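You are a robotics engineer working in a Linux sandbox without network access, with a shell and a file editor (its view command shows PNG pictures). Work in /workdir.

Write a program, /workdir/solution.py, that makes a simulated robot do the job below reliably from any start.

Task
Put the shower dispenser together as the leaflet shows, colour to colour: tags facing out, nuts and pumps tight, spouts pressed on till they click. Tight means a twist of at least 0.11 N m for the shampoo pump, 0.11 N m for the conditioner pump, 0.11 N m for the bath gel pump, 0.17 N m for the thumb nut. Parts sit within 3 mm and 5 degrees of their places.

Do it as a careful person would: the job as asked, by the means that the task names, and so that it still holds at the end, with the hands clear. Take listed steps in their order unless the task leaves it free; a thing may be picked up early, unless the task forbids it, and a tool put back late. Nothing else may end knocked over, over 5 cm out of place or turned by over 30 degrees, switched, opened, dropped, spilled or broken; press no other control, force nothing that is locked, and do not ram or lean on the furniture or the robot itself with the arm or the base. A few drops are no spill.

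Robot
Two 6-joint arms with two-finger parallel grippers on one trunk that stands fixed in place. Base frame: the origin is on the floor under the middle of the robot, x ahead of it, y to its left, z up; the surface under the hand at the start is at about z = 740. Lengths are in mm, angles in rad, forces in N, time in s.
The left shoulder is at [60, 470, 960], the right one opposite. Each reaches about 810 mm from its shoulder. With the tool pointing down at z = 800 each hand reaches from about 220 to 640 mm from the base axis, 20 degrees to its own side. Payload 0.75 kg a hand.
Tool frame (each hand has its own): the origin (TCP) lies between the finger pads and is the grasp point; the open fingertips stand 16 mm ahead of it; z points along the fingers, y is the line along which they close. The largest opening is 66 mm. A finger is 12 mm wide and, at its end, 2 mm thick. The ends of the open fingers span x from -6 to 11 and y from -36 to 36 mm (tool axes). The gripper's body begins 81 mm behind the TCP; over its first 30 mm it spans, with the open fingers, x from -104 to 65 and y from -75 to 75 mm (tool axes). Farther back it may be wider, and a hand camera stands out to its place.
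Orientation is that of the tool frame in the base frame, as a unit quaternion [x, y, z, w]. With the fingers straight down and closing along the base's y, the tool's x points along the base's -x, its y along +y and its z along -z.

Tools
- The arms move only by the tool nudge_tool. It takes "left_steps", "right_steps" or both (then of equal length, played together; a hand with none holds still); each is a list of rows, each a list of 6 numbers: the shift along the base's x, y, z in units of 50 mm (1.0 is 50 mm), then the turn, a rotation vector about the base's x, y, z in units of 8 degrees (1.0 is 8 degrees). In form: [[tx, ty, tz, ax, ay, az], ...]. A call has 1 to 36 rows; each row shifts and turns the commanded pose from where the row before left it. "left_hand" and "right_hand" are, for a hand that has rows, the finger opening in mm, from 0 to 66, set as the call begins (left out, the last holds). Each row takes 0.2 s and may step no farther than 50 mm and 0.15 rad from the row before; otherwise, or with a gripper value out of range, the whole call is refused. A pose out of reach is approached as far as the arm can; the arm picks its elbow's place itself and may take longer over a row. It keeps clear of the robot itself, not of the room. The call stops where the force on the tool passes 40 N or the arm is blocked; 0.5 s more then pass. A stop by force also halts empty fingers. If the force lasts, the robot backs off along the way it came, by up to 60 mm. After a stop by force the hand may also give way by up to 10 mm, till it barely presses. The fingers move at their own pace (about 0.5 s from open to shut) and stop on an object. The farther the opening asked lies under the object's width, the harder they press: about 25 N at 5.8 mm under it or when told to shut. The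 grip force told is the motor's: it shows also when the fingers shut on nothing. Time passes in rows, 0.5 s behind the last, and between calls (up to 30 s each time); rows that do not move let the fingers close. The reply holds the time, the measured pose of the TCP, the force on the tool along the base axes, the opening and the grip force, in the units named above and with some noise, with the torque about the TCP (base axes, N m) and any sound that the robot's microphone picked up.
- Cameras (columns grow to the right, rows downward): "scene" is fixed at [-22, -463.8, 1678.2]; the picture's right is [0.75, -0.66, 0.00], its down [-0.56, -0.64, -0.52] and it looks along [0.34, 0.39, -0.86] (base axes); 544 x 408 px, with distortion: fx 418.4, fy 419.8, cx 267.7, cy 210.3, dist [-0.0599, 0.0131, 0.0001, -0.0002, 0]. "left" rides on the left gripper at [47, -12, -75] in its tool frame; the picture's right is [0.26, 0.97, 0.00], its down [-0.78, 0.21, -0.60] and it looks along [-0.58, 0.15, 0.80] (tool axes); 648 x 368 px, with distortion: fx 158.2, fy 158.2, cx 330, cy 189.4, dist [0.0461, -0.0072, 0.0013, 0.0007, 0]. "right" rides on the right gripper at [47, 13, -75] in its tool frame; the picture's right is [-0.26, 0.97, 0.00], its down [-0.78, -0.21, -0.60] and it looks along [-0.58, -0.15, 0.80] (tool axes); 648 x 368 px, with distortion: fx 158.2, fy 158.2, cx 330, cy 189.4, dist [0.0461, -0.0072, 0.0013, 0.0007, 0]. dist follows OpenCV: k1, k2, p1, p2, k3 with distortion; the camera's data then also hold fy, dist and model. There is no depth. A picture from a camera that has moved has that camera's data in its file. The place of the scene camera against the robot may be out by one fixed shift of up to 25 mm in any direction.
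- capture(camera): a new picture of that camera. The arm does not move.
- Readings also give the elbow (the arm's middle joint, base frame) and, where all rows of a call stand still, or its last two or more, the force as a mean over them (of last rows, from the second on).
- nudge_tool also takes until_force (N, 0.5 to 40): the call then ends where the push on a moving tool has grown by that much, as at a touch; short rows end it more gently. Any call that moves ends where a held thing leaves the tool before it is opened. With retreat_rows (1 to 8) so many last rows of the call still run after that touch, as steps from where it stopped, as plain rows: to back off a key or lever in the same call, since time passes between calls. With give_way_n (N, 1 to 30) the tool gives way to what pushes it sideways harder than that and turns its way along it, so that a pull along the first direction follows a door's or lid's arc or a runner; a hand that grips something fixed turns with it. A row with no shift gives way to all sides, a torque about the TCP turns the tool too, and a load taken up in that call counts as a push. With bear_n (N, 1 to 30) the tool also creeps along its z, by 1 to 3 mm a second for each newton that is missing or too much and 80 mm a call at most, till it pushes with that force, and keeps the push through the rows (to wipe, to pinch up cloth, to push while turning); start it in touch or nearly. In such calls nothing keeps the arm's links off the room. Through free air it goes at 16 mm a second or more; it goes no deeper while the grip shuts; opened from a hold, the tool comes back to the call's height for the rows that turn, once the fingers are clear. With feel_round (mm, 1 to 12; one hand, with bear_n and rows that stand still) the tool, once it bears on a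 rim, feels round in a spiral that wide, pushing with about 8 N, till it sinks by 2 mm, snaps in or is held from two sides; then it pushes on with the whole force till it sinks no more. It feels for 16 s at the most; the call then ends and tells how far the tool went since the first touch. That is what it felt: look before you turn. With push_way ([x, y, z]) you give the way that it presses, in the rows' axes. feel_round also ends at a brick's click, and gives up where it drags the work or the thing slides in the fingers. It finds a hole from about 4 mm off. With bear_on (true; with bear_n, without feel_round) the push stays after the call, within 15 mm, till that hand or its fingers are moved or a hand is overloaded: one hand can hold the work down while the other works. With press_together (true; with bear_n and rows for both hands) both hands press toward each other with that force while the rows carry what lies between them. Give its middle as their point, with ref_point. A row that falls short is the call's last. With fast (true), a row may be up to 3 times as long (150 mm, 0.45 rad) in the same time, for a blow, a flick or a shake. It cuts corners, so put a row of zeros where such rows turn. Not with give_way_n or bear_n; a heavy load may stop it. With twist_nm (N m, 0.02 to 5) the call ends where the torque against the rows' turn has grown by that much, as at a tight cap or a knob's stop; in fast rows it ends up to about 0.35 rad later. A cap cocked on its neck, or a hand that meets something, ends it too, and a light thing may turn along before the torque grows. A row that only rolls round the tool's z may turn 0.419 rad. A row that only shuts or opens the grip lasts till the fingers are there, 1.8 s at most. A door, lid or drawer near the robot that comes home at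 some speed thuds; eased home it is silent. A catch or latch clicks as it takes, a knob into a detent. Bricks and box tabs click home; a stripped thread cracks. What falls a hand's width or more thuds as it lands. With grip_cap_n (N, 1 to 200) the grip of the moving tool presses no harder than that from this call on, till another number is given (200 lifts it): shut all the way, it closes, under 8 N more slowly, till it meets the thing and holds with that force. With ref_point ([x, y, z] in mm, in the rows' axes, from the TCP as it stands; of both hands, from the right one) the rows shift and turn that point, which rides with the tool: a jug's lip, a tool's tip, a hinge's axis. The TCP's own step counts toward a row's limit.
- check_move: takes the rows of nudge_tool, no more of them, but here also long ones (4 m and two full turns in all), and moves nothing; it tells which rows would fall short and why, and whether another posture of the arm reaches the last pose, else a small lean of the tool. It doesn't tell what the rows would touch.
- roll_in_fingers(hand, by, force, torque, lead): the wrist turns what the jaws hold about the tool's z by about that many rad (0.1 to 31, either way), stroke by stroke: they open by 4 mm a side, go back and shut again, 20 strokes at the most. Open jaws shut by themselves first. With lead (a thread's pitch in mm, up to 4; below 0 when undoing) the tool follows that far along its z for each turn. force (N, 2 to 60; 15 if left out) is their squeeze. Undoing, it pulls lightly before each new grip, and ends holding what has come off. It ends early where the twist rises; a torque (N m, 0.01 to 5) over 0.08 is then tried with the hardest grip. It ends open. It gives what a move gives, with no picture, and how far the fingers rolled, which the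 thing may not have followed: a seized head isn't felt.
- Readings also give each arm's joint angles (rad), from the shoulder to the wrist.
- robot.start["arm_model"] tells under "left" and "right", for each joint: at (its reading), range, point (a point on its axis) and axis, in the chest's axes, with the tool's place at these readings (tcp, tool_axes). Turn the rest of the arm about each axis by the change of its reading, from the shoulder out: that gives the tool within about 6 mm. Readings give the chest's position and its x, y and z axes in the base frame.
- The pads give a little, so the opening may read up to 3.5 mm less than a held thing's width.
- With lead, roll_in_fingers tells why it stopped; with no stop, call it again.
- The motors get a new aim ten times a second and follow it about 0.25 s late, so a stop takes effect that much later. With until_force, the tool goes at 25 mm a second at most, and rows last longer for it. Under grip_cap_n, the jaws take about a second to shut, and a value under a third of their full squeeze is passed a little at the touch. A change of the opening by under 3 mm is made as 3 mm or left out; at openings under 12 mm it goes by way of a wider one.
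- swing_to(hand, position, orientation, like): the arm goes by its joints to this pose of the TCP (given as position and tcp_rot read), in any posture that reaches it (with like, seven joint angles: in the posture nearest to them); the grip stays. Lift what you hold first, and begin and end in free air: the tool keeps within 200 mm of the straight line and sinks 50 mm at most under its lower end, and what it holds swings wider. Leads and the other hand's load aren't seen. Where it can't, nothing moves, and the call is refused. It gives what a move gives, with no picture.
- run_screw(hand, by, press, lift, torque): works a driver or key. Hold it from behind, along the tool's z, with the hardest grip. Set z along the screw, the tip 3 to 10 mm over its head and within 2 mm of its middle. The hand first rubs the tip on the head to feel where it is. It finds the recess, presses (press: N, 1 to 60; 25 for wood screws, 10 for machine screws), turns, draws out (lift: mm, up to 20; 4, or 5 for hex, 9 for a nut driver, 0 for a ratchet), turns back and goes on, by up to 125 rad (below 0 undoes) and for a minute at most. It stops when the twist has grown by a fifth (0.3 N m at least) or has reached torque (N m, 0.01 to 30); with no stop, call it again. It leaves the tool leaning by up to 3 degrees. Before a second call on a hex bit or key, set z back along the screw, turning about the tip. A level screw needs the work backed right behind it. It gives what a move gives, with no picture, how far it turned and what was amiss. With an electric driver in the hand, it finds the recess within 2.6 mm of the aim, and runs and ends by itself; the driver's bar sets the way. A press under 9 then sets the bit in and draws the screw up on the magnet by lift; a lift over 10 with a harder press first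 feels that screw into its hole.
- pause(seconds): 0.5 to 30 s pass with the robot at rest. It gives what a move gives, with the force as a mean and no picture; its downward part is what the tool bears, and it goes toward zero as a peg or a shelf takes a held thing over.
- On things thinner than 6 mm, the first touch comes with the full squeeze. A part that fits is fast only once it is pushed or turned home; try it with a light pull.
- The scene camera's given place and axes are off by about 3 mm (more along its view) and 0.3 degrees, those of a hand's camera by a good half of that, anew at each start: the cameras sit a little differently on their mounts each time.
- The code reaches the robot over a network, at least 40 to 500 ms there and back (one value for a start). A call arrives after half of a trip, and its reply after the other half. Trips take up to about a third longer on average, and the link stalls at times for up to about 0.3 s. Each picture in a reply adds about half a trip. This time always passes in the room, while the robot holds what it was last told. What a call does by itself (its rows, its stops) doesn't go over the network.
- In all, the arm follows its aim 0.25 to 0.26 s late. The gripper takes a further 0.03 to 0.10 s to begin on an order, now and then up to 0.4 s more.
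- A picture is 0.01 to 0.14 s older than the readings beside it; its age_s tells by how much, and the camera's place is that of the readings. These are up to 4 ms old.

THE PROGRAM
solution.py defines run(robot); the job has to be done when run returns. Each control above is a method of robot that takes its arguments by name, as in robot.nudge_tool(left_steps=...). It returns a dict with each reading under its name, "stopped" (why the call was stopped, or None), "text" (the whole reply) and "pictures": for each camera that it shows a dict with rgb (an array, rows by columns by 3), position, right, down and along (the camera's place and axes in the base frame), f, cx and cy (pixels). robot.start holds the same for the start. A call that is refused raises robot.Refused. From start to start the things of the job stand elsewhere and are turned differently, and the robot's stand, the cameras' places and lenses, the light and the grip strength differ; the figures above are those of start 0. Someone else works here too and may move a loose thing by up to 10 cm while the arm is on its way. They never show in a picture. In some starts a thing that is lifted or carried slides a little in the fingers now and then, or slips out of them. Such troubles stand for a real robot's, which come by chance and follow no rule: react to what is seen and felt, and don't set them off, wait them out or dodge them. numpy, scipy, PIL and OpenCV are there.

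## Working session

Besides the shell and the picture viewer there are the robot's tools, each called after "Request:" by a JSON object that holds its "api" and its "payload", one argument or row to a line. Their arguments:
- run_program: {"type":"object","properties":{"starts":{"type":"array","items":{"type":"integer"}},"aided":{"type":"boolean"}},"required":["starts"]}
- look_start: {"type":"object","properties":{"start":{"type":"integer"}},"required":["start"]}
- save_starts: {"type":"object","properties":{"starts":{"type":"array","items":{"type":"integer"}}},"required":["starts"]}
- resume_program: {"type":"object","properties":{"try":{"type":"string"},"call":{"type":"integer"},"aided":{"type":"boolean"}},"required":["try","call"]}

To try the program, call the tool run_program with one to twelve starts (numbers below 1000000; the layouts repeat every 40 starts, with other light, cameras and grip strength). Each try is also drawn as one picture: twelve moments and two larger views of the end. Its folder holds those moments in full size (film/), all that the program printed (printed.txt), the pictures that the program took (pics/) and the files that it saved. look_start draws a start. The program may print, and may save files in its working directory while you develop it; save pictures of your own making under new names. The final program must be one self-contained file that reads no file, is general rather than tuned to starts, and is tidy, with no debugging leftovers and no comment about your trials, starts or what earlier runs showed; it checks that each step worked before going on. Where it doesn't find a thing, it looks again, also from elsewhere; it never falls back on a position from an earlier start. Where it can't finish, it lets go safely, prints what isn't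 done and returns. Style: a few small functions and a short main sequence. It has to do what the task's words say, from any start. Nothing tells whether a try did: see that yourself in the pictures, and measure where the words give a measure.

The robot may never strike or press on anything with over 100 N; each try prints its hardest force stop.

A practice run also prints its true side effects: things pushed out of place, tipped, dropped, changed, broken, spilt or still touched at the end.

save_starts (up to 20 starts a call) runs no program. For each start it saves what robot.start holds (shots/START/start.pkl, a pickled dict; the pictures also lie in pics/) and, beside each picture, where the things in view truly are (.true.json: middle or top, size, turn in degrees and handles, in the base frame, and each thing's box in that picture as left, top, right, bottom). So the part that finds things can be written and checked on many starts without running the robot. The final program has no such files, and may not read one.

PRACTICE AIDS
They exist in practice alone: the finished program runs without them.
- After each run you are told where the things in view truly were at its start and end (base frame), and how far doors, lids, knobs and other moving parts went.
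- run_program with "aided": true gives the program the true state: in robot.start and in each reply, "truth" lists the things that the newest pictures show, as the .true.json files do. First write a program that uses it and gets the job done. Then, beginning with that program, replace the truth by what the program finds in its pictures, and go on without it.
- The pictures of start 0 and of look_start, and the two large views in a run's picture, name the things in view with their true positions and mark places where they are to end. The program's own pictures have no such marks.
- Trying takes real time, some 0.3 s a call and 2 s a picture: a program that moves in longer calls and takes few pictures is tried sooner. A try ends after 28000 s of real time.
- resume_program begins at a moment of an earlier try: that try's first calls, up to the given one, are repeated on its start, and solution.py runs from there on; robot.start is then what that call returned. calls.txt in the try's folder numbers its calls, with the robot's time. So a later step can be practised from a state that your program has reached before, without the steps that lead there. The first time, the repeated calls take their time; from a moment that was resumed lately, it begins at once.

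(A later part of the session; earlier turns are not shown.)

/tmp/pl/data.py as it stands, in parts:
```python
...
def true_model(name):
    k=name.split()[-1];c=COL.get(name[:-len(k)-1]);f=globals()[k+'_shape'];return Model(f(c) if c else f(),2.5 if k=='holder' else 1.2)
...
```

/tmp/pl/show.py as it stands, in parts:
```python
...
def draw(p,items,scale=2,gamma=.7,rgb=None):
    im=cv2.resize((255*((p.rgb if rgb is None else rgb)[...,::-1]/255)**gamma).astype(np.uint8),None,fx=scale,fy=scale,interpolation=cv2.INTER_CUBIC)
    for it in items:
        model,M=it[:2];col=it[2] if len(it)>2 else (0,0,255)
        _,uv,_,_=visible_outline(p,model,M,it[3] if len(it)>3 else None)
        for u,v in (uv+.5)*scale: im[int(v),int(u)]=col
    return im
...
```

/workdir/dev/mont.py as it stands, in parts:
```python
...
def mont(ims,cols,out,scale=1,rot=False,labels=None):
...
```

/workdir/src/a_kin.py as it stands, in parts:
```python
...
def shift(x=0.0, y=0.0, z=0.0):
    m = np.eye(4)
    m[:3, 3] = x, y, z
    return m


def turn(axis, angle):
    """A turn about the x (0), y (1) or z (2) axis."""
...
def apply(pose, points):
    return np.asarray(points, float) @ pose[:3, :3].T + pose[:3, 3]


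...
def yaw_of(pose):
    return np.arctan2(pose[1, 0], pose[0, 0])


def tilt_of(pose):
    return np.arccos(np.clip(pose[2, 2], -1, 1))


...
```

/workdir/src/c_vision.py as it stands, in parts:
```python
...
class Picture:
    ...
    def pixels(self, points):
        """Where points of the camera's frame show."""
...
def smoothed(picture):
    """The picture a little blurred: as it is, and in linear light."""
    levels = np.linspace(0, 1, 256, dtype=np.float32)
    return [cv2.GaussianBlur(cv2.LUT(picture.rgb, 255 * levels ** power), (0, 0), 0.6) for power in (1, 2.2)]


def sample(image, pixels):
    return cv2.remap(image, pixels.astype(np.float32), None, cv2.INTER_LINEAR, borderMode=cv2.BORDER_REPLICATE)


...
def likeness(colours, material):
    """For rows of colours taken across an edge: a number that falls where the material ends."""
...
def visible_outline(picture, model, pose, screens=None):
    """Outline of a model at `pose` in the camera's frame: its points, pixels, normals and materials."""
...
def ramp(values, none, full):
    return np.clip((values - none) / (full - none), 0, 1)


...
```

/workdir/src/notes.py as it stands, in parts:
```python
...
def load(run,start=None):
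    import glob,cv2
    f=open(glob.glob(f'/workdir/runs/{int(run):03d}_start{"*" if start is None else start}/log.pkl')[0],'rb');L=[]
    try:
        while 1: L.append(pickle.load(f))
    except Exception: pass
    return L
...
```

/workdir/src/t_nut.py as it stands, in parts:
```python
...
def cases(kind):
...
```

```bash
cd /workdir; ls runs/044_start101/pics/*.png | sed 's/.*\///' | tr '\n' ' '; cat src/show.py src/crop.py src/data.py src/replay.py; cat > src/pp.py <<'E'
import sys,cv2,glob
from show import mont
run=sys.argv[1];ims=[];labs=[]
for n in sys.argv[3:]:
    f=glob.glob(f'/workdir/runs/{run}/pics/{int(n):03d}_*.png')[0];ims.append(cv2.imread(f)[20:330,150:510]);labs.append(f.split('/')[-1])
mont(ims,int(sys.argv[2]),'/workdir/view/a.png',1,True,labs)
E
cd src; python3 pp.py 044_start101 4 384 397 400 406 408 428 431 447 455 462 464 499 501 503 505 510
```

```text
000_left.png 000_right.png 000_scene.png 004_scene.png 007_left.png 010_left.png 012_left.png 015_left.png 017_left.png 020_left.png 024_right.png 026_right.png 029_right.png 031_right.png 034_right.png 036_right.png 038_right.png 041_right.png 043_right.png 045_right.png 048_right.png 050_right.png 054_left.png 056_left.png 058_left.png 061_left.png 063_left.png 065_left.png 069_right.png 088_right.png 092_left.png 095_left.png 102_left.png 105_left.png 121_left.png 124_left.png 126_left.png 133_left.png 135_left.png 146_left.png 149_left.png 151_left.png 160_left.png 162_left.png 174_left.png 176_left.png 183_left.png 185_left.png 199_left.png 201_left.png 208_left.png 210_left.png 224_left.png 226_left.png 233_left.png 236_left.png 251_left.png 253_left.png 260_left.png 263_left.png 281_left.png 284_right.png 292_right.png 294_right.png 316_right.png 320_left.png 336_left.png 350_left.png 364_left.png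 368_right.png 376_right.png 378_right.png 396_right.png 398_right.png 400_right.png 416_right.png 431_right.png 444_right.png 448_right.png 454_right.png 456_right.png 477_right.png 480_left.png 497_left.png 505_right.png 513_right.png 515_right.png 552_right.png 554_right.png 556_right.png 558_right.png 563_left.png 565_left.png 567_left.png 574_left.png import sys; sys.path.insert(0,'/workdir/dev')
from c_vision import *
from mont import mont
import notes
def draw(p,items,scale=2,gamma=.7,rgb=None):
    im=cv2.resize((255*((p.rgb if rgb is None else rgb)[...,::-1]/255)**gamma).astype(np.uint8),None,fx=scale,fy=scale,interpolation=cv2.INTER_CUBIC)
    for it in items:
        model,M=it[:2];col=it[2] if len(it)>2 else (0,0,255)
        _,uv,_,_=visible_outline(p,model,M,it[3] if len(it)>3 else None)
        for u,v in (uv+.5)*scale: im[int(v),int(u)]=col
    return im
if __name__=='__main__':
    # show.py RUN[_START] cols scale ids
    a=sys.argv;rs=a[1].split('_');P=notes.pics(notes.load(*rs));ids=[int(i) for i in a[4:]]
    mont([(255*(notes.pic(P[i])['rgb'][...,::-1]/255)**.8).astype(np.uint8) for i in ids],int(a[2]),'/workdir/view/a.png',float(a[3]),True,[str(i) for i in ids])
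# crop.py RUN name half cols START:ids ...: crops round the true place of a thing (the one nearest to the hand)
from stock import *
from show import mont
run,name,r,cols=int(sys.argv[1]),sys.argv[2],int(sys.argv[3]),int(sys.argv[4]);ims=[];labs=[]
for a in sys.argv[5:]:
    s,ids=a.split(':');P=notes.pics(notes.load(run,s));b=ck(run,s)
    for i in map(int,ids.split(',')):
        p=Picture(notes.pic(P[i]));arm=[x for x in b.arms if x.side==P[i]['cam']][0];p.arm=arm;p.q=inverse(arm.side,p.given@inv(arm.mount));cam=b.calibration.camera(p)
        c=min([t['centre'] for t in tl(P[i]['truth']) if name in t['name']] or [apply(arm.tool(p.q),(0,0,15))],key=lambda c:norm(c-arm.tool(p.q)[:3,3]))
        uv=p.pixels(apply(inv(cam),np.array([c])))[0];im=cv2.getRectSubPix(p.rgb[...,::-1].copy(),(2*r,2*r),tuple(uv))
        ims.append(cv2.resize((255*(im/255)**.65).astype(np.uint8),(200,200),interpolation=cv2.INTER_CUBIC));labs.append(f'{s}:{i}')
mont(ims,cols,'/workdir/view/a.png',1,True,labs)
import sys; sys.path.insert(0,'/workdir/dev')
from e_plan import *
import notes,pickle
COL={'shampoo':'green','conditioner':'pink','bath gel':'yellow'}
OTHER={}
def tl(t): return t['things'] if isinstance(t,dict) else (t or [])
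def true_pose(t):
    k=t['name'].split()[-1];o={'holder':shift(z=-69),'refill':shift(z=-69),'tag':shift(z=-17),'plate':shift(z=-3),'nut':shift(z=-6),'pump':shift(z=37),'spout':shift(0,13,-10),'stand':shift(z=-60)}[k]
    return shift(*t['centre'])@turn(2,t['yaw']*DEG)@turn(0,t['tilt']*DEG*(t['tilt']>20))@o
@lru_cache(None)
def true_model(name):
    k=name.split()[-1];c=COL.get(name[:-len(k)-1]);f=globals()[k+'_shape'];return Model(f(c) if c else f(),2.5 if k=='holder' else 1.2)
class FakeArm:
    def __init__(s,side,cal): s.side=side;s.calibration=cal
def jq(side,r): return np.delete(r[side+"_joint angles"],2)*([1]*6 if side=="right" else [-1,1,1,-1,1,-1])
def load(run,start,upto=None):
    S=notes.pics(notes.load(run,start))[:upto];cal=Calibration();arms={s:FakeArm(s,cal) for s in('left','right')};P=[];T={}
    for s in S:
        p=Picture(notes.pic(s));p.cam=s['cam'];p.r=s['r'];P.append(p);p.truth=tl(s['truth'])
        for t in p.truth:
            if t['name'].split()[-1] in('holder','refill','tag','plate','nut','pump','spout'): T[(t['name'],*t['centre'])]=t
            elif t['name'] not in OTHER: OTHER[t['name']]=t
    for side,a in arms.items():
        m=[inv(forward(side,jq(side,p.r)))@p.given for p in P if p.cam==side]
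        if m: a.mount=moved(m[0],np.median([gap(m[0],x) for x in m],0))
    for p in P:
        if p.cam!='scene':
            p.arm=arms[p.cam];p.q=inverse(p.cam,p.given@inv(p.arm.mount));p.opening=p.r[p.cam+'_gripper_width'];p.screens=[(fingers(round(p.opening)),inv(p.arm.mount))]
    return P,list(T.values()),cal,arms
def calibrated(run,start):
    P,T,cal,arms=load(run,start);import os;f=f'/workdir/view/cal_{run}_{start}.npy'
    if os.path.exists(f): cal.x=np.load(f)
    else:
        H=true_pose([t for t in T if 'holder' in t['name']][0]);cal.loosen_holder(.5,H)
        for side,a in arms.items():
            ps=[p for p in P if p.cam==side]
            for p in (ps[0],ps[5],ps[6],ps[7]):
                fit=Fit([(p,np.eye(4),[])],fingers(round(p.opening)),inv(cal.mount(a)),[1.5]*3+[.003]*3,(10,6,4,3,2));cal.learn(lambda x:inv(cal.mount(a,x)),fit)
            for k,p in enumerate(ps[6:]+ps[:6]):
                p.screens=[(fingers(round(p.opening)),inv(cal.mount(a)))];ex=lambda x:inv(cal.camera(p,x))@cal.holder(x);wide=k<3
                fit=max((Fit([(p,np.eye(4),None)],HOLDER,ex(None)@shift(dx,dy),[10,10,10,.06,.06,.06],(10,8,6,4,3,2) if wide else (6,4,3,2)) for dx,dy in ([(0,0),(12,0),(-12,0),(0,12),(0,-12)] if wide else [(0,0)])),key=lambda f:f.share)
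                if fit.share>.55 and fit.count>100: cal.learn(ex,fit)
                else: note('bad',fit.share,fit.count)
        np.save(f,cal.x)
    for p in P:
        if p.cam!='scene': p.pose=cal.camera(p);p.screens=[(fingers(round(p.opening)),inv(cal.mount(p.arm)))]
        else: p.pose=p.given
    return P,T,cal,arms
STARTS=[31,18,1,9,23,26,29,34,38,14,20,22]
if __name__=='__main__':
    for s in STARTS:
        notes.STATE['f']=open(f'/tmp/cal{s}.txt','w');P,T,cal,arms=calibrated(30,s)
        for side in arms: x=cal.state(side);print(s,x[0]/DEG,x[1,1:5]/DEG,x[2]/UNITS,x[3]/UNITS)
# replay.py RUN START...: runs the program against the logged replies and keeps the inputs of the close looks
import sys,pickle,json,glob,notes,g_job,f_bench,cv2
from g_job import *
class Fake:
    Refused=RuntimeError
    def __init__(s,L,start): s.L=L;s.k=0;s.start=start;s.last=L[0]['r'];s.pic=-1
    def __getattr__(s,name):
        def call(**kw):
            s.k+=1;l=s.L[s.k];assert l['name']==name,(s.k,name);r=dict(l['r']);s.last=r
            if name=='capture': s.pic+=1;r['pictures']={c:{**p,'rgb':cv2.imdecode(p['rgb'],1)} for c,p in r['pictures'].items()}
            return r
        return call
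g_job.checkpoint=lambda *a:None
sg=g_job.study_grip
def study_grip(bench,arm):
    prior=arm.in_hand;p=sg(bench,arm)
    OUT.append(dict(pic=bench.robot.pic,name=arm.held.name,prior=prior,post=arm.in_hand,mount=bench.calibration.mount(arm),opening=arm.opening,tool=arm.tool(),holder=bench.calibration.holder(),H=notes.STATE.get('H')));return p
g_job.study_grip=study_grip
run=int(sys.argv[1])
for s in sys.argv[2:]:
    L=notes.load(run,s);d=f'/workdir/runs/{run:03d}_start{s}';st=dict(L[0]['r']);OUT=[];notes.STATE['f']=open('/tmp/rp'+s,'w')
    st['pictures']={c:{**json.load(open(f'{d}/pics/000_{c}.json')),'rgb':cv2.imread(f'{d}/pics/000_{c}.png')} for c in('left','right')}
    try: g_job.run(Fake(L,st))
    except Exception as e: print(s,'ended',repr(e))
    with open(d+'/grips.pkl','wb') as f:
        for o in OUT: pickle.dump(o,f)
    print(s,len(OUT))Traceback (most recent call last):
  File "/workdir/src/pp.py", line 5, in <module>
    f=glob.glob(f'/workdir/runs/{run}/pics/{int(n):03d}_*.png')[0];ims.append(cv2.imread(f)[20:330,150:510]);labs.append(f.split('/')[-1])
      ~~~~~~~~~~~~~~~~~~~~~~~~~~~~~~~~~~~~~~~~~~~~~~~~~~~~~~~~~^^^
IndexError: list index out of range
```

View /workdir/view/a.png

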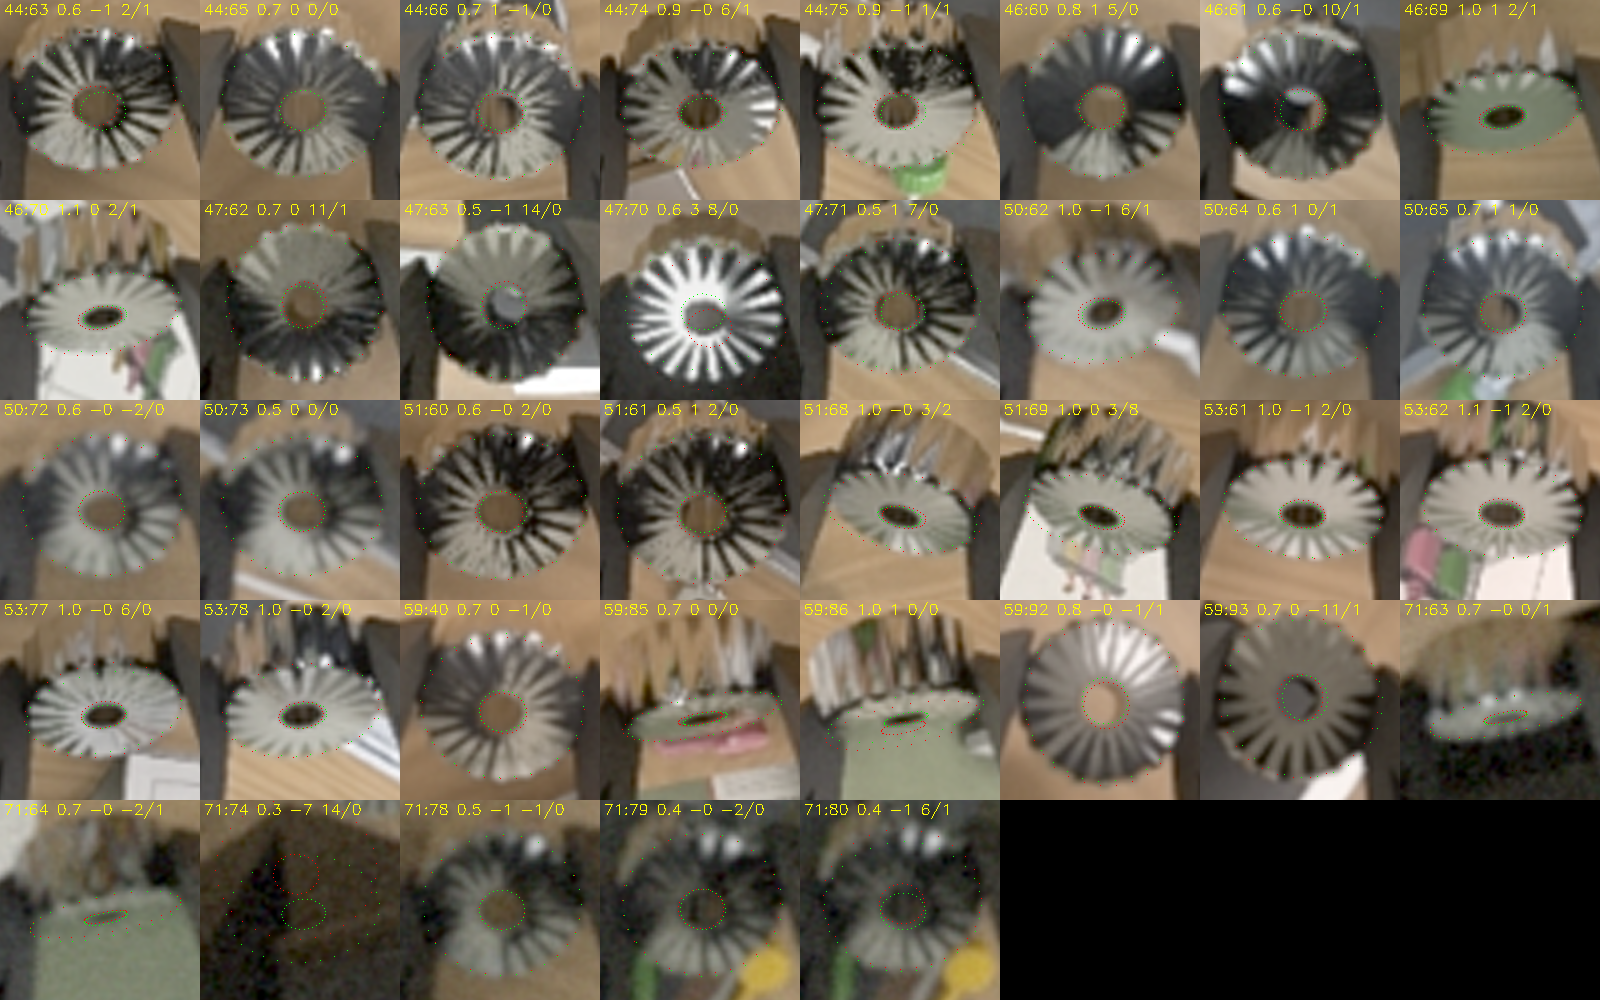

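```bash
cd /workdir/src; grep -c capture ../runs/044_start101/calls.txt; ls ../runs/044_start101/pics/*.png | wc -l; python3 pp.py 044_start101 4 444 448 454 456 477 480 497 505 513 515 552 554 556 558 567 574
```

```text
92
95
```

View /workdir/view/a.png

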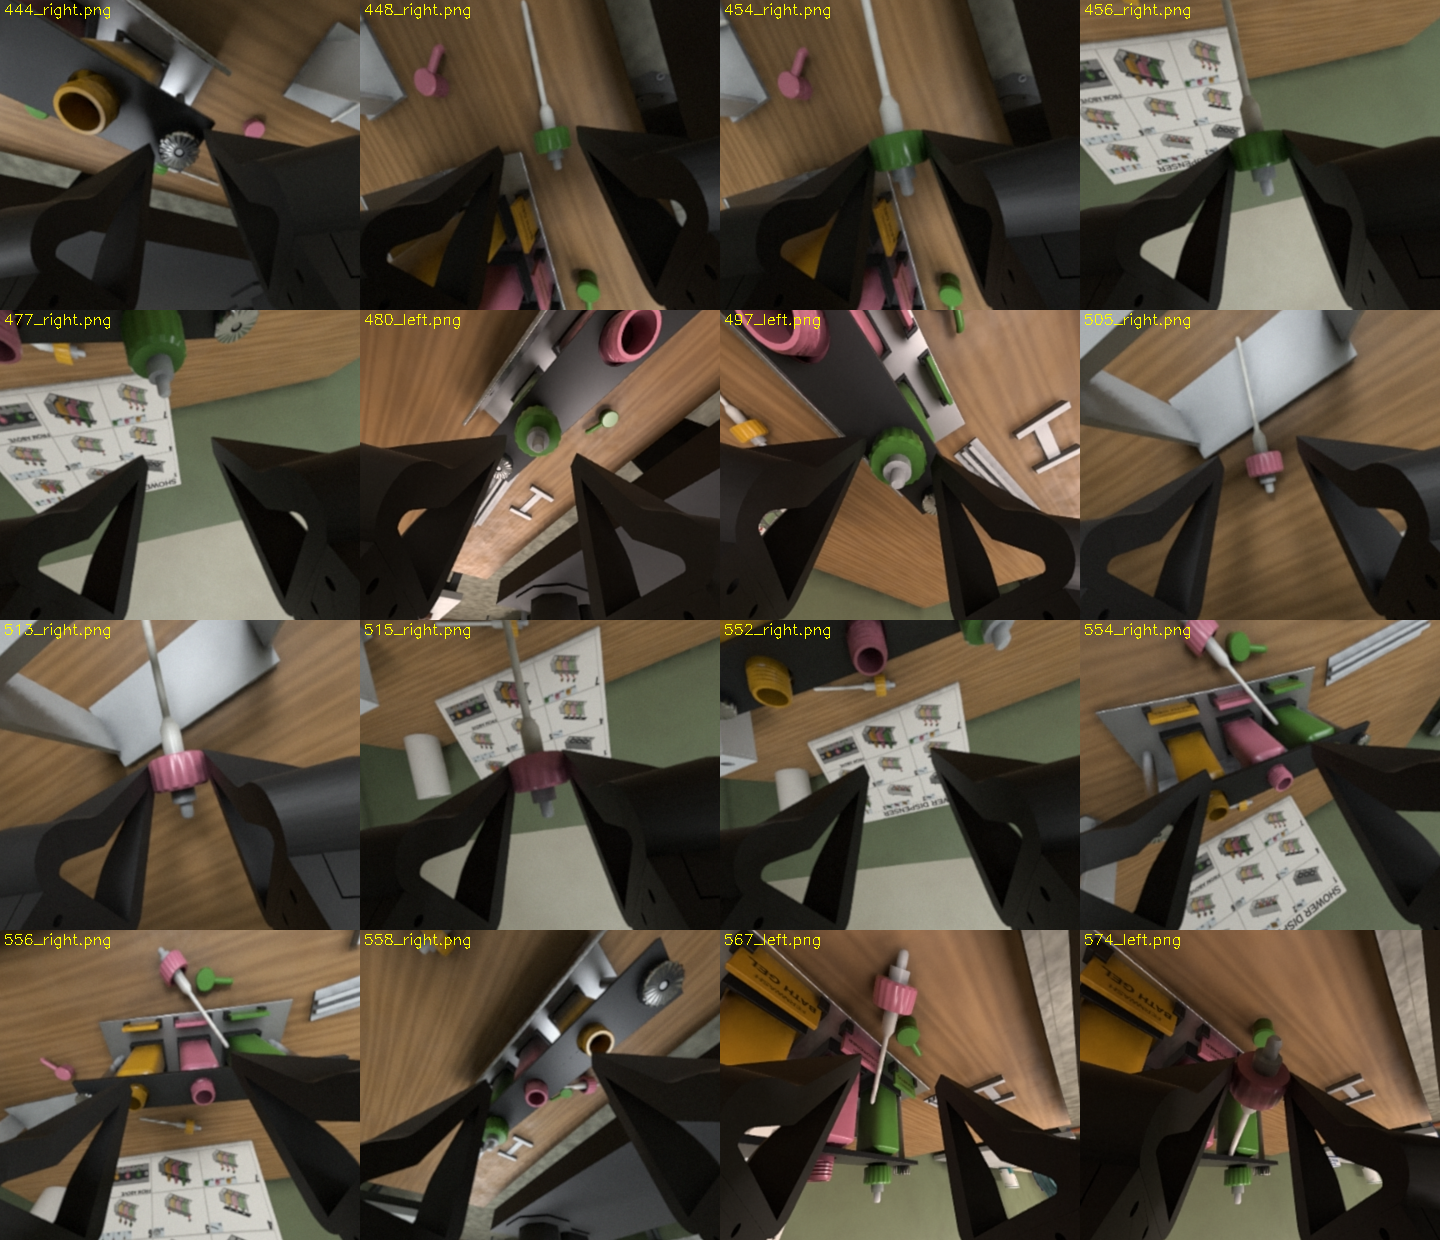

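```bash
cd /workdir/src; export OMP_NUM_THREADS=1; cat ed.py; cat > t_sp.py <<'E'
from t_nut import *
C=[(p,o) for p,o in cases('spout') if o['t']]
pickle.dump(C,open('/tmp/spouts.pkl','wb'))
def err(o,pose): return ((yaw_of(o['tool']@pose)-yaw_of(o['holder'])+yaw_of(o['H']))/DEG-o['t']['yaw']+180)%360-180
ims=[];labs=[]
print(len(C),np.array([err(o,o['post']) for p,o in C]).round())
for p,o in C:
    if o['t']['centre'][2]>930 or o['t']['centre'][2]<900: continue
    frame=inv(o['mount']);im=draw(p,[(true_model(o['name']),frame@o['post'])],2,.6)
    u,v=(p.pixels(apply(frame@o['post'],[[0,-10,12]]))[0]*2).astype(int);ims.append(cv2.getRectSubPix(im,(180,200),(int(u),int(v))))
    labs.append(f"{o['s']}:{o['pic']} e{err(o,o['post']):.0f} t{o['t']['tilt']}")
mont(ims,8,'/workdir/view/a.png',1,True,labs)
E
python3 t_sp.py
```

```text
def sub(f,a,b):
    s=open(f).read();assert a in s,(f,a);open(f,'w').write(s.replace(a,b))
def between(f,a,b,new):
    s=open(f).read();i=s.index(a);j=s.index(b,i+1) if b else len(s);open(f,'w').write(s[:i]+new+s[j:])
69 [-0. -1. -1. -1. -1.  2.  2. -2. -2. -3.  1. -1.  1.  0. -1.  5.  5.  1. -1. -1.  2.  1.  2.  0. -2. -3. -2. -1.  1.  2.  3.  3.  3.  2. -1. -1. -1.  0.  0.  2.  1.  0. -2. -3. -2. -3. -2. -2. -1.
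 -1.  8.  1.  2.  1.  1.  2.  2.  1.  6.  7. -1.  0.  0. -0.  1.  0.  1. -0. -0.]
```

View /workdir/view/a.png

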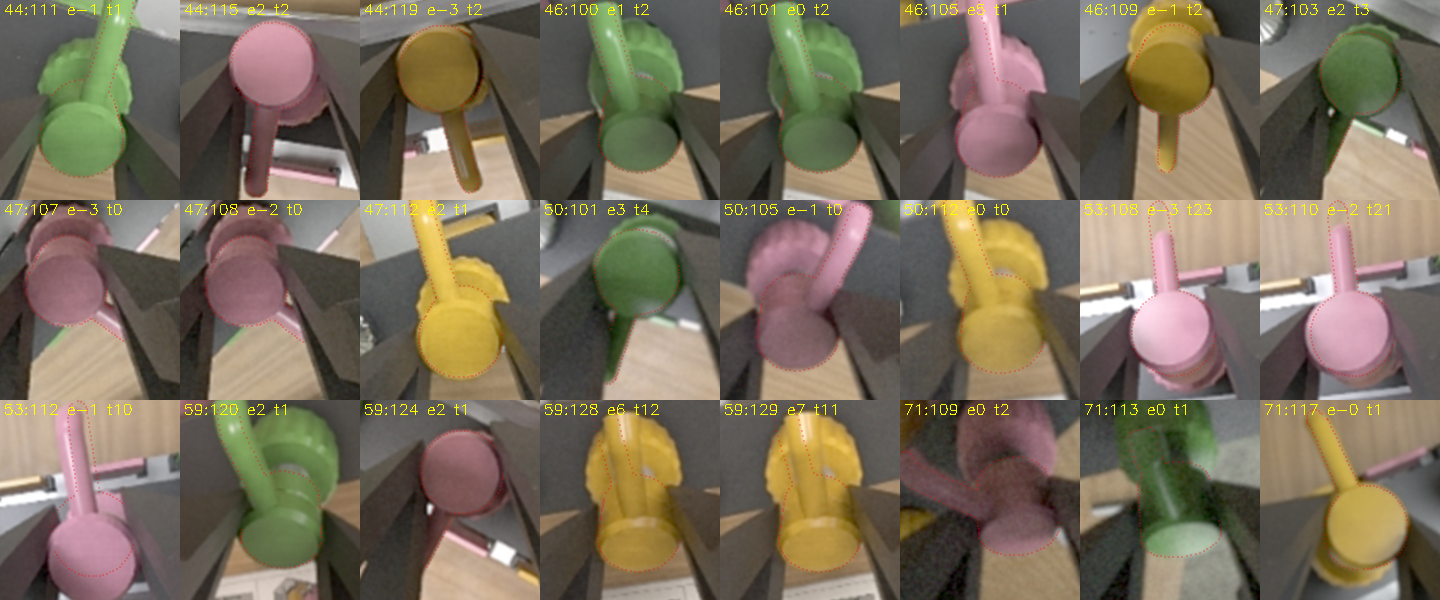

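```bash
cd /workdir/src; export OMP_NUM_THREADS=1; cat ins.py; python3 ins.py 43 | grep -i "spout\|pump" | cut -c1-170
```

```text
# ins.py RUN: heights after sinking, rakes and side plays, part by part
import sys,glob,re
for d in sorted(glob.glob(f'/workdir/runs/{int(sys.argv[1]):03d}_start*')):
    o=d.split('start')[-1]+':'
    for l in open(d+'/notes.txt'):
        if '=====' in l: o+=' |'+l.split(' real')[0].split()[-1][:2]
        elif '] sink' in l: o+=f" {float(l.split('sink [')[1].split()[2]):.0f}"
        elif 'side play' in l: o+=f"({float(l.split()[-1]):.0f})"
        elif 'TROUBLE' in l: o+=' X'
    print(o.split(' X')[0]+''.join(' X'+x for x in o.split(' X')[1:2]))
```

```bash
cd /workdir/src; export OMP_NUM_THREADS=1; python3 ins.py 43 | cut -c1-330; cat nt.sh; grep -h -A14 "hover" ../runs/043_start53/notes.txt | tail -46 | grep -v settle | cut -c1-150
```

```text
41: |ho |ta 11 10 3 |ta -1 |ta 1 |re -0 |re -0 |re -0 |pl 0 |nu 5 -0 |nu X
44: |ho |ta 14 -0 |ta 14 3 |ta 0 |re -0 |re 16 0 |re 1 |pl X 1 |nu 6 -0 |nu 7 -0 |pu
46: |ho |ta 14 14 3 |ta 16 15 14 15 14 10 X 13 14 1 |ta 13 8 6 |re 2 |re 0 |re -0 |pl 1 |nu 5 4 -1 |nu 6 -0 |pu 75 7 -1 |pu 75 4 |pu
47: |ho |ta 13 0 |ta -0 |ta 1 |re 0 |re 18 0 |re -1 |pl 0 |nu 7 0 |nu 4 -1 |pu 80 9 0 X |pu 80 13 5 |pu 77 13 5 |sp 10 10 1 |sp 1 |sp 1
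50: |ho |ta 5 |ta 1 |ta 2 |re 19 1 |re 1 |re 1 |pl 1 |nu X 5 0 |nu 6 -0 |pu 77 10 10 3 |pu 78 8 1 |pu 81 9 2 |sp -1 |sp 1 |sp 1
51: |ho X |ta 10 1 |ta 1 |ta 1 |re -0 |re -4 |re 0 |pl 23 18 9 -0 |nu 6 -0 |nu 8 4 2
53: |ho |ta 1 |ta 1 |ta 1 |re 0 |re 0 |re 0 |pl 1 |nu 5 5 -0 X |nu 6 5 0 |pu 76 7 -0 |pu 77 9 9 3 |pu 80 8 8 0 |sp 11 10 10 11 11 11
59: |ho |ta 15 15 15 15 15 15 X 14 14 14 14 14 14
65: |ho |ta 12 -2 |ta 16 2 |ta 13 2 |re 16 -2 |re 18 -1 |re X
71: |ho |ta 15 1 |ta 10 1 |ta 1 |re -0 |re X -2 |re 19 19 20 1 |pl -0 |nu 6 4 5 -0 |nu
#!/bin/bash
# nt.sh RUN START from to [exclude]: notes between two calls
awk -v a=$3 -v b=$4 '{n=substr($1,2)+0; if(n>=a&&n<=b) print}' /workdir/runs/0$1_start$2/notes.txt | grep -v -E "\] (${5:-settle|found})" | sed -E 's/ t[0-9]+ / /; s/(\.[0-9])[0-9]( |\])/\1\2/g; s/ +/ /g; s/\[ /[/g; s/ \]/]/g; s/; the commanded.*//' | cut -c1-150
[770 t1500 p106] TROUBLE the conditioner spout does not go in
[771 t1501 p106] chose conditioner spout right 1.72 23.80 [391.74  94.17 898.  ] 32.06 0
--
[773 t1502 p107] hover TRUE [ 0.5  2.3 -4.9] yaw 2 tilt 21
[780 t1512 p107] sink [-0.85  1.07 10.42  0.24 -0.11  0.67]
[781 t1520 p107] raked 0.70 [2.49 1.87 8.08 0.52 0.38 0.62]
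[783 t1522 p107] sink [-0.59  2.03  4.61  0.66 -0.1   0.67]
[784 t1522 p108] in hand conditioner spout 0.33 36 [-0.03 -0.    0.01 -0.26 -0.01  0.53]
[784 t1522 p108] yaw -0.63
[785 t1524 p108] press 9 [-0.58 -0.07  0.57  0.85  0.58  0.73] [5.8, 5.5, 15.5] 
[786 t1525 p108] press 13 [-0.72 -1.51  0.43  0.    0.51  0.67] [-2.2, -3.1, 14.7] 
[787 t1527 p108] press 17 [-1.38 -2.69  0.84 -0.5   0.43  0.69] [2.7, 4.3, 13.7] 
[788 t1528 p108] press 22 [-4.18 -3.79 -3.09 -0.86  0.89  0.78] [7.8, 11.6, 22.4] 
[789 t1529 p108] press 28 [-4.07 -3.91 -3.59 -0.93  0.85  1.  ] [6.3, 10.0, 27.6] 
[790 t1531 p108] TROUBLE the conditioner spout does not click
[791 t1532 p108] chose conditioner spout right 1.73 22.60 [391.86  94.21 898.  ] 32.06 0
[793 t1533 p109] in hand conditioner spout 0.45 47 [ 0.52 -0.19 -0.06 -0.15  0.01  0.13]
--
[793 t1533 p109] hover TRUE [0.7 3.6 0.2] yaw 2 tilt 20
[801 t1545 p109] sink [-0.62  0.83  6.17  0.18 -0.18  0.05]
[802 t1545 p110] in hand conditioner spout 0.44 46 [ 0.35 -0.36 -0.08 -0.06  0.02 -0.25]
[802 t1545 p110] yaw -0.09
[803 t1547 p110] press 9 [-0.01 -0.67  1.49  0.53  0.2   0.47] [7.5, 7.4, 15.2] 
[804 t1548 p110] press 13 [-0.97 -2.62  1.85 -0.32  0.24  0.5 ] [-0.3, -0.7, 15.6] 
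[805 t1549 p110] press 17 [-0.8  -2.09  1.73 -0.18  0.19  0.45] [3.4, 5.5, 20.3] 
[806 t1551 p110] press 22 [-2.14 -5.42 -3.15 -1.25  0.42  0.69] [-1.9, -3.6, 20.7] 
[807 t1552 p110] press 28 [-2.94 -6.68 -2.99 -1.41  1.05  0.9 ] [-2.2, -4.6, 22.0] 
[808 t1553 p110] TROUBLE the conditioner spout does not click
[809 t1554 p110] chose conditioner spout right 1.74 22.00 [391.91  94.24 898.  ] 32.06 0
[811 t1556 p111] in hand conditioner spout 0.24 23 [-0.29 -0.46 -0.07  3.37  0.1  -5.82]
[811 t1556 p111] learn 0.63 303 before [-0.16  0.04 -0.03  0.06  0.17 -0.01] holder [391.82  99.21 181.37]
[811 t1556 p111] hover TRUE [ 1.   6.  10.2] yaw 1 tilt 10
[818 t1566 p111] sink [ 0.85 -0.75  6.24  0.3   0.42  0.  ]
[819 t1566 p112] in hand conditioner spout 0.28 27 [ 0.32 -0.33 -0.    3.38  0.08 -5.62]
[819 t1566 p112] yaw -0.02
[820 t1568 p112] press 9 [ 0.2  -2.16 -3.04 -0.14  0.66  0.25] [1.7, 2.4, 11.5] 
[821 t1569 p112] press 13 [-0.45 -4.19 -2.55 -0.99  0.27  0.56] [2.1, 2.6, 4.3] 
[822 t1571 p112] press 17 [-3.24 -3.07 -2.75 -0.73  0.86  0.63] [2.8, 3.4, 14.3] 
[823 t1572 p112] press 22 [-3.52 -5.83 -2.67 -1.64  0.76  1.01] [-3.2, -6.5, 17.8] 
[824 t1573 p112] press 28 [-4.27 -4.81 -3.04 -1.42  1.01  1.02] [5.3, 4.7, 26.9] 
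[825 t1575 p112] TROUBLE the conditioner spout does not click
[826 t1576 p112] chose conditioner spout right 5.14 21.80 [ 435.   -398.08  746.5 ] 32.06 0
[829 t1589 p112] set down [-6.43  5.67 -1.65  0.45  1.45  0.95]
```

```bash
cd /workdir/src; export OMP_NUM_THREADS=1; cat > ins.py <<'E'
# ins.py RUN [kinds]: heights after sinking and rakes, part by part
import sys,glob,re
for d in sorted(glob.glob(f'/workdir/runs/{int(sys.argv[1]):03d}_start*')):
    o=''
    for l in open(d+'/notes.txt'):
        if '=====' in l: o+=' |'+l.split(' real')[0].split()[-1][:2]
        elif '] sink' in l: o+=f" {float(l.split('sink [')[1].split()[2]):.0f}"
        elif 'TROUBLE' in l: o+=' X'
    print(d.split('start')[-1]+':',' |'.join(x for x in o.split(' |')[1:] if len(sys.argv)<3 or x[:2] in sys.argv[2:]))
E
python3 ins.py 43 pu sp; ./nt.sh 43 53 735 771; ./nt.sh 43 59 0 2000 | tail -22
```

```text
41: 
44: pu X 75 9 9 9 3 1 |pu 80 9 1 |pu 78 9 9 5 |sp 10 2 |sp 9 9 1 |sp 10 10 1
46: pu 75 7 -1 |pu 75 4 |pu X 77 8 -0 |sp 1 |sp 9 -0 |sp -1
47: pu 80 9 0 X |pu 80 13 5 |pu 77 13 5 |sp 10 10 1 |sp 1 |sp 1
50: pu 77 10 10 3 |pu 78 8 1 |pu 81 9 2 |sp -1 |sp 1 |sp 1
51: 
53: pu 76 7 -0 |pu 77 9 9 3 |pu 80 8 8 0 |sp 11 10 10 11 11 11 X 11 11 12 11 11 11 X 17 11 13 11 12 12 X 10 5 X 6 X 6 X
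59: pu 79 1 |pu 89 10 9 6 |pu 78 9 9 8 2 |sp -2 |sp 0 |sp 2
65: 
71: pu 73 12 10 10 4 2 |pu 76 8 8 1 |pu 81 8 8 1 |sp 11 11 2 |sp 10 10 2 |sp 1
[737 p105] sink [0.7 0.4 11.1 0.5 0.2 0.8]
[738 p105] raked 0.7 [6.2 -0.8 11.5 0.5 0.6 0.5]
[739 p105] sink [4.0 1.4 11.1 1.0 -0.0 0.4]
[740 p105] raked 1 [7.5 0.9 11.0 0.7 0.6 0.3]
[741 p105] sink [2.9 1.3 11.5 1.4 0.1 0.2]
[742 p105] raked 1.3 [7.8 1.2 11.7 0.7 0.5 0.5]
[743 p105] sink [3.1 0.6 11.2 1.4 0.1 0.4]
[744 p105] raked 0.7 [5.7 0.0 11.1 0.7 0.7 0.3]
[745 p105] sink [2.5 1.0 10.9 1.1 -0.2 0.4]
[746 p105] raked 1.7 [7.9 2.0 10.8 0.7 0.5 0.1]
[747 p105] sink [3.1 0.7 11.3 1.2 -0.1 0.3]
[747 p105] TROUBLE the conditioner spout does not go in
[748 p105] chose conditioner spout right 1.6 23.8 [391.6 94.0 898.] 32.0 0
[750 p106] in hand conditioner spout 0.4 49 [0.1 -0.1 -0.0 -0.1 0. 0.1]
[750 p106] learn 0.6 273 before [0.0 0.6 0.6 0.2 0.4 -0.0] holder [391.6 99.1 181.3]
[750 p106] hover TRUE [1.2 2.3 -4.5] yaw 3 tilt 20
[757 p106] sink [-1.3 0.0 16.6 0.5 -0.2 0.5]
[758 p106] raked 0.7 [5.0 -1. 18.3 0.4 0.3 0.3]
[761 p106] sink [-0.0 0.1 11.4 0.9 -0.1 0.5]
[762 p106] raked 1 [4.7 -1.9 12.7 0.4 0.5 0.2]
[763 p106] sink [1.1 -1.8 12.6 0.9 -0.0 0.2]
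[764 p106] raked 1.3 [5.6 -0.7 14.8 0.3 0.4 0.1]
[766 p106] sink [-0.2 1.6 10.7 1.0 -0.1 0.5]
[767 p106] raked 0.7 [4. -2.5 12.7 0.4 0.4 0.3]
[768 p106] sink [-0.1 -1.8 11.9 0.8 -0.0 0.2]
[769 p106] raked 1.7 [7.1 1.9 12.6 0.2 0.4 0.3]
[770 p106] sink [1.1 -0.7 12.0 0.9 -0.4 0.8]
[770 p106] TROUBLE the conditioner spout does not go in
[771 p106] chose conditioner spout right 1.7 23.8 [391.7 94.1 898.] 32.0 0
[844 p124] yaw -0.50
[845 p124] press 9 [-1.3 -2.4 1.1 -0.7 0.0 -0.2] [-1.9, -4.1, 12.1] 
[846 p124] press 13 [-1.2 -2.2 0.7 -0.6 0.6 -0.1] [-4.2, -2.7, 11.8] 
[847 p124] press 17 [-2.6 -4.3 -1.6 -1.4 0.8 -0.7] [4.3, 8.6, 18.9] snap
[850 p124] placed TRUE [-0.6 -0. 0.] yaw 1 tilt 0
[850 p124] ===== bath gel spout real 1621
[850 p124] chose bath gel spout right 2.5 24 [426.8 -53.2 898.] 8.0 0
[852 p125] locate bath gel spout 0.6 73 [1.2 -5.1 0.7 0.0 -0.0 -1.] TRUE [-1.5 0.1 -0.7] yaw -2 tilt 0
[857 p125] grasp 24 22.7 28.2 [0.0 -0.5 -0.1 -0.0 -0.4 -0.5]
[859 p126] in hand bath gel spout 0.4 47 [-0.2 0.1 0.0 0.1 -0.0 0.9]
[861 p127] in hand bath gel spout 0.6 58 [-0.0 -0.0 0.0 0.7 -0.0 4.8]
[861 p127] learn 0.6 589 before [0.3 2.2 0.0 0.3 -0.0 -0.1] holder [425.2 21.9 -93.2]
[861 p127] hover TRUE [-0.6 0.7 -0.2] yaw -1 tilt 2
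[869 p127] sink [2.0 -0.3 1.7 0.1 -0.7 -0.2]
[870 p128] in hand bath gel spout 0.5 49 [-0.5 0.0 -0.0 -0.5 0.0 -3.6]
[870 p128] yaw -3.40
[872 p129] in hand bath gel spout 0.4 43 [0. 0.0 -0.0 -0.0 0.0 -0.2]
[872 p129] yaw 0.20
[873 p129] press 9 [-0.1 -1.3 -0.2 -0.8 -0.5 -0.4] [-0.5, 0.1, 14.0] 
[874 p129] press 13 [-2.3 -1.5 -1.0 -0.6 -0.0 -0.2] [2.8, 4.4, 9.1] 
[875 p129] press 17 [-2.3 -1.1 -5.2 -1.1 0.5 -0.0] [-5.8, -5.0, 14.3] snap
[878 p129] placed TRUE [-2.5 -0.2 0.] yaw -9 tilt 0
```

```bash
cd /workdir/src; export OMP_NUM_THREADS=1; cat > t_sp2.py <<'E'
from t_nut import *
import time
C=pickle.load(open('/tmp/spouts.pkl','rb'))
def err(o,pose): return ((yaw_of(o['tool']@pose)-yaw_of(o['holder'])+yaw_of(o['H']))/DEG-o['t']['yaw']+180)%360-180
def contrast(p,model,frame,pose,poses,W):
    pts,uv,n,mat=visible_outline(p,model,frame@pose)
    P=np.array([frame@q for q in poses]).transpose(0,2,1)
    uv=p.pixels(pts@P[:,:3,:3]+P[:,3:,:3])
    c=np.stack([sample(smoothed(p)[0],uv+s*n) for s in(-1,1)],-2)
    like=likeness(c,mat[0]);col=np.clip(like[...,0]-like[...,1],-0.1,0.3)
    gen=np.minimum(norm(np.log(c[...,0,:]+10)-np.log(c[...,1,:]+10),axis=-1),0.4)*ramp(like[...,0],0,0.1)
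    return (col+W*gen).mean(1)
def dense(p,o,W,pen,start=None):
    frame,model=inv(o['mount']),true_model(o['name']);prior=o['prior']
    S=np.array([2,0.4,2,0.15,0.1])
    def pose(x): return shift(*x[:3])@PADS@turn(1,x[3])@inv(PADS)@prior@turn(2,x[4])
    rng=np.random.default_rng(0);X=rng.normal(size=(600,5))*S*rng.uniform(.3,1.6,(600,1));m=np.zeros(5)
    for k in range(8):
        sc=contrast(p,model,frame,pose(m),[pose(x) for x in X],W)-pen*np.sqrt(((X/S)**2).sum(1))
        top=X[np.argsort(-sc)[:30]];m=top[0];X=np.r_[top,top[rng.integers(30,size=200)]+rng.normal(size=(200,5))*S*0.4*0.7**k]
    return pose(top.mean(0)),sc.max()
if __name__=='__main__':
  T=np.array([o['t']['tilt'] for p,o in C])
  def rep(name,poses):
    e=np.array([err(o,q) for (p,o),q in zip(C,poses)]);t=np.array([tilt_of(o['tool']@q)/DEG for (p,o),q in zip(C,poses)])-T
    print(name,'yaw rms',np.sqrt((e**2).mean()).round(2),np.sort(abs(e))[-6:].round(1),'tilt rms',np.sqrt((t**2).mean()).round(2),np.sort(abs(t))[-6:].round(),[f"{C[i][1]['s']}:{C[i][1]['pic']}" for i in np.argsort(abs(e))[-4:]],flush=True)
  rep('prior',[o['prior'] for p,o in C]);rep('old',[o['post'] for p,o in C])
  for W,pen in((0,.005),(.5,.005),(1,.005),(.5,.015),(2,.02)):
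    t=time.time();R=[dense(p,o,W,pen) for p,o in C];rep((W,pen),[r[0] for r in R]);print(np.percentile([r[1] for r in R],[0,10,50,90]).round(2),(time.time()-t)/len(C))
E
python3 t_sp2.py
```

```text
prior yaw rms 3.5 [ 6.3  6.6  6.9  7.4  7.6 18.6] tilt rms 6.26 [13. 19. 19. 20. 21. 22.] ['50:99', '59:119', '59:118', '44:113']
old yaw rms 2.24 [3.4 5.1 5.2 6.4 6.8 7.6] tilt rms 6.26 [13. 19. 19. 20. 21. 22.] ['46:104', '59:128', '59:129', '59:118']
(0, 0.005) yaw rms 2.89 [ 5.3  5.4  5.4  6.   6.1 14.8] tilt rms 5.89 [11. 12. 14. 15. 17. 18.] ['59:120', '53:112', '53:111', '44:113']
[0.06 0.1  0.14 0.2 ] 0.08222697437673375
(0.5, 0.005) yaw rms 2.46 [ 4.   4.1  4.7  4.9  5.5 14. ] tilt rms 4.04 [ 8.  8.  9.  9. 10. 17.] ['59:120', '50:104', '53:112', '44:113']
[0.18 0.24 0.3  0.38] 0.08247819499693056
(1, 0.005) yaw rms 1.84 [3.8 3.8 4.1 4.1 5.2 5.9] tilt rms 4.52 [ 8.  8. 10. 10. 14. 17.] ['59:120', '50:104', '53:112', '71:113']
[0.3  0.39 0.47 0.56] 0.08552107603653618
(0.5, 0.015) yaw rms 2.55 [ 4.4  4.6  4.9  6.3  6.3 13.2] tilt rms 5.41 [ 7.  9. 18. 18. 19. 20.] ['53:111', '53:112', '59:129', '44:113']
[0.16 0.22 0.28 0.36] 0.08674685505853183
(2, 0.02) yaw rms 2.25 [ 3.7  3.8  3.9  4.2  5.5 12.4] tilt rms 3.01 [6. 6. 7. 7. 8. 8.] ['59:118', '59:120', '71:113', '44:113']
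[0.51 0.64 0.79 0.9 ] 0.08360117414723271
```

```bash
cd /workdir/src; export OMP_NUM_THREADS=1; cat > t_sp2.py <<'E'
from t_nut import *
import time
C=pickle.load(open('/tmp/spouts.pkl','rb'))
def err(o,pose): return ((yaw_of(o['tool']@pose)-yaw_of(o['holder'])+yaw_of(o['H']))/DEG-o['t']['yaw']+180)%360-180
def contrast(p,model,poses,K):
    pts,uv,n,mat=visible_outline(p,model,poses[0])
    P=np.array(poses).transpose(0,2,1)
    uv=p.pixels(pts@P[:,:3,:3]+P[:,3:,:3])
    c=np.stack([sample(smoothed(p)[0],uv+s*K['d']*n) for s in(-1,1)],-2)
    like=likeness(c,mat[0]);col=np.clip(like[...,0]-like[...,1],-0.1,0.3)
    gen=np.tanh(norm(np.log(c[...,0,:]+10)-np.log(c[...,1,:]+10),axis=-1)/K['cap'])*(ramp(like[...,0],0,0.1) if K['own'] else 1)
    return (col*K['col']+gen).mean(1)
def dense(p,o,K):
    frame,model=inv(o['mount']),true_model(o['name']);prior=o['prior']
    S=np.array([2,K['y'],K['z'],0.15,0.12])
    def pose(x): return shift(*x[:3])@PADS@turn(1,x[3])@inv(PADS)@prior@turn(2,x[4])
    rng=np.random.default_rng(0);top=np.zeros((40,5))
    for k in range(12):
        n=1200 if k==0 else 240
        X=np.r_[top,np.repeat(top,n//40,0)+rng.normal(size=(n,5))*(1 if k==0 else .7*0.78**k)]
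        sc=contrast(p,model,[frame@pose(x*S) for x in X],K)-K['pen']*norm(X,axis=1)
        top=X[np.argsort(-sc)[:40]]
    return pose(top.mean(0)*S),sc.max()
if __name__=='__main__':
  T=np.array([o['t']['tilt'] for p,o in C])
  def rep(name,poses):
    e=np.array([err(o,q) for (p,o),q in zip(C,poses)]);t=np.array([tilt_of(o['tool']@q)/DEG for (p,o),q in zip(C,poses)])-T
    print(name,'yaw',np.sqrt((e**2).mean()).round(2),np.sort(abs(e))[-5:].round(1),'tilt',np.sqrt((t**2).mean()).round(2),np.sort(abs(t))[-5:].round(),[f"{C[i][1]['s']}:{C[i][1]['pic']}" for i in np.argsort(abs(e))[-3:]],flush=True)
  K0=dict(d=1,cap=.3,own=1,col=.5,pen=.02,y=.4,z=2)
  for k in eval(sys.argv[1]):
    R=[dense(p,o,{**K0,**k}) for p,o in C];rep(k,[r[0] for r in R])
E
python3 t_sp2.py "[{},dict(d=.7),dict(cap=.15),dict(cap=.6),dict(own=0)]" & python3 t_sp2.py "[dict(col=0),dict(pen=.04),dict(pen=.01),dict(y=.8),dict(z=1)]"; wait
```

```text
{'col': 0} yaw 2.55 [ 3.8  3.9  4.   8.8 12.7] tilt 2.74 [6. 7. 7. 7. 9.] ['59:118', '71:113', '44:113']
{} yaw 2.45 [ 3.6  3.8  4.   8.9 12.4] tilt 2.65 [5. 7. 7. 8. 8.] ['59:118', '71:113', '44:113']
{'pen': 0.04} yaw 2.49 [ 3.5  3.6  3.9  8.7 14.6] tilt 2.52 [6. 7. 7. 8. 8.] ['59:118', '71:113', '44:113']
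{'d': 0.7} yaw 3.08 [ 4.2  4.3  8.8 13.2 13.8] tilt 2.85 [6. 7. 7. 8. 8.] ['71:113', '44:113', '47:108']
{'pen': 0.01} yaw 3.02 [ 3.8  3.9  9.1 11.7 15.1] tilt 3.73 [ 8.  8.  8. 10. 16.] ['71:113', '44:113', '47:108']
{'cap': 0.15} yaw 1.94 [2.9 4.1 4.3 5.4 9. ] tilt 3.38 [ 6.  8.  9. 10. 14.] ['53:111', '53:112', '71:113']
{'y': 0.8} yaw 2.39 [ 3.7  3.8  4.1  8.8 12.5] tilt 2.63 [6. 7. 7. 8. 8.] ['59:118', '71:113', '44:113']
{'cap': 0.6} yaw 2.86 [ 3.8  3.9  8.9 12.6 13.1] tilt 2.92 [ 6.  6.  7.  8. 11.] ['71:113', '47:108', '44:113']
{'z': 1} yaw 2.44 [ 3.6  3.6  4.   8.8 12.9] tilt 3.48 [ 7.  8.  9. 11. 15.] ['59:118', '71:113', '44:113']
{'own': 0} yaw 2.77 [ 3.7  4.2  8.9 12.2 12.9] tilt 2.11 [4. 4. 5. 5. 6.] ['71:113', '47:108', '44:113']
```

```bash
cd /workdir/src; export OMP_NUM_THREADS=1; cat > t_sp3.py <<'E'
from t_sp2 import *
K=dict(d=1,cap=.2,own=0,col=.5,pen=.02,y=.4,z=2);ims=[];labs=[]
for p,o in C:
    if f"{o['s']}:{o['pic']}" not in '44:113 47:108 71:113 59:118 59:120 46:104 46:105 59:128 50:104 53:112 71:112 59:119'.split(): continue
    q=dense(p,o,K)[0];frame=inv(o['mount']);M=true_model(o['name']);im=draw(p,[(M,frame@o['post']),(M,frame@q,(255,255,0))],3,.6)
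    u,v=(p.pixels(apply(frame@o['post'],[[0,-12,12]]))[0]*3).astype(int);ims.append(cv2.getRectSubPix(im,(260,400),(int(u),int(v))))
    labs.append(f"{o['s']}:{o['pic']} o{err(o,o['post']):.0f} n{err(o,q):.0f}")
mont(ims,6,'/workdir/view/a.png',1,True,labs)
E
python3 t_sp3.py
```

```text
(no output)
```

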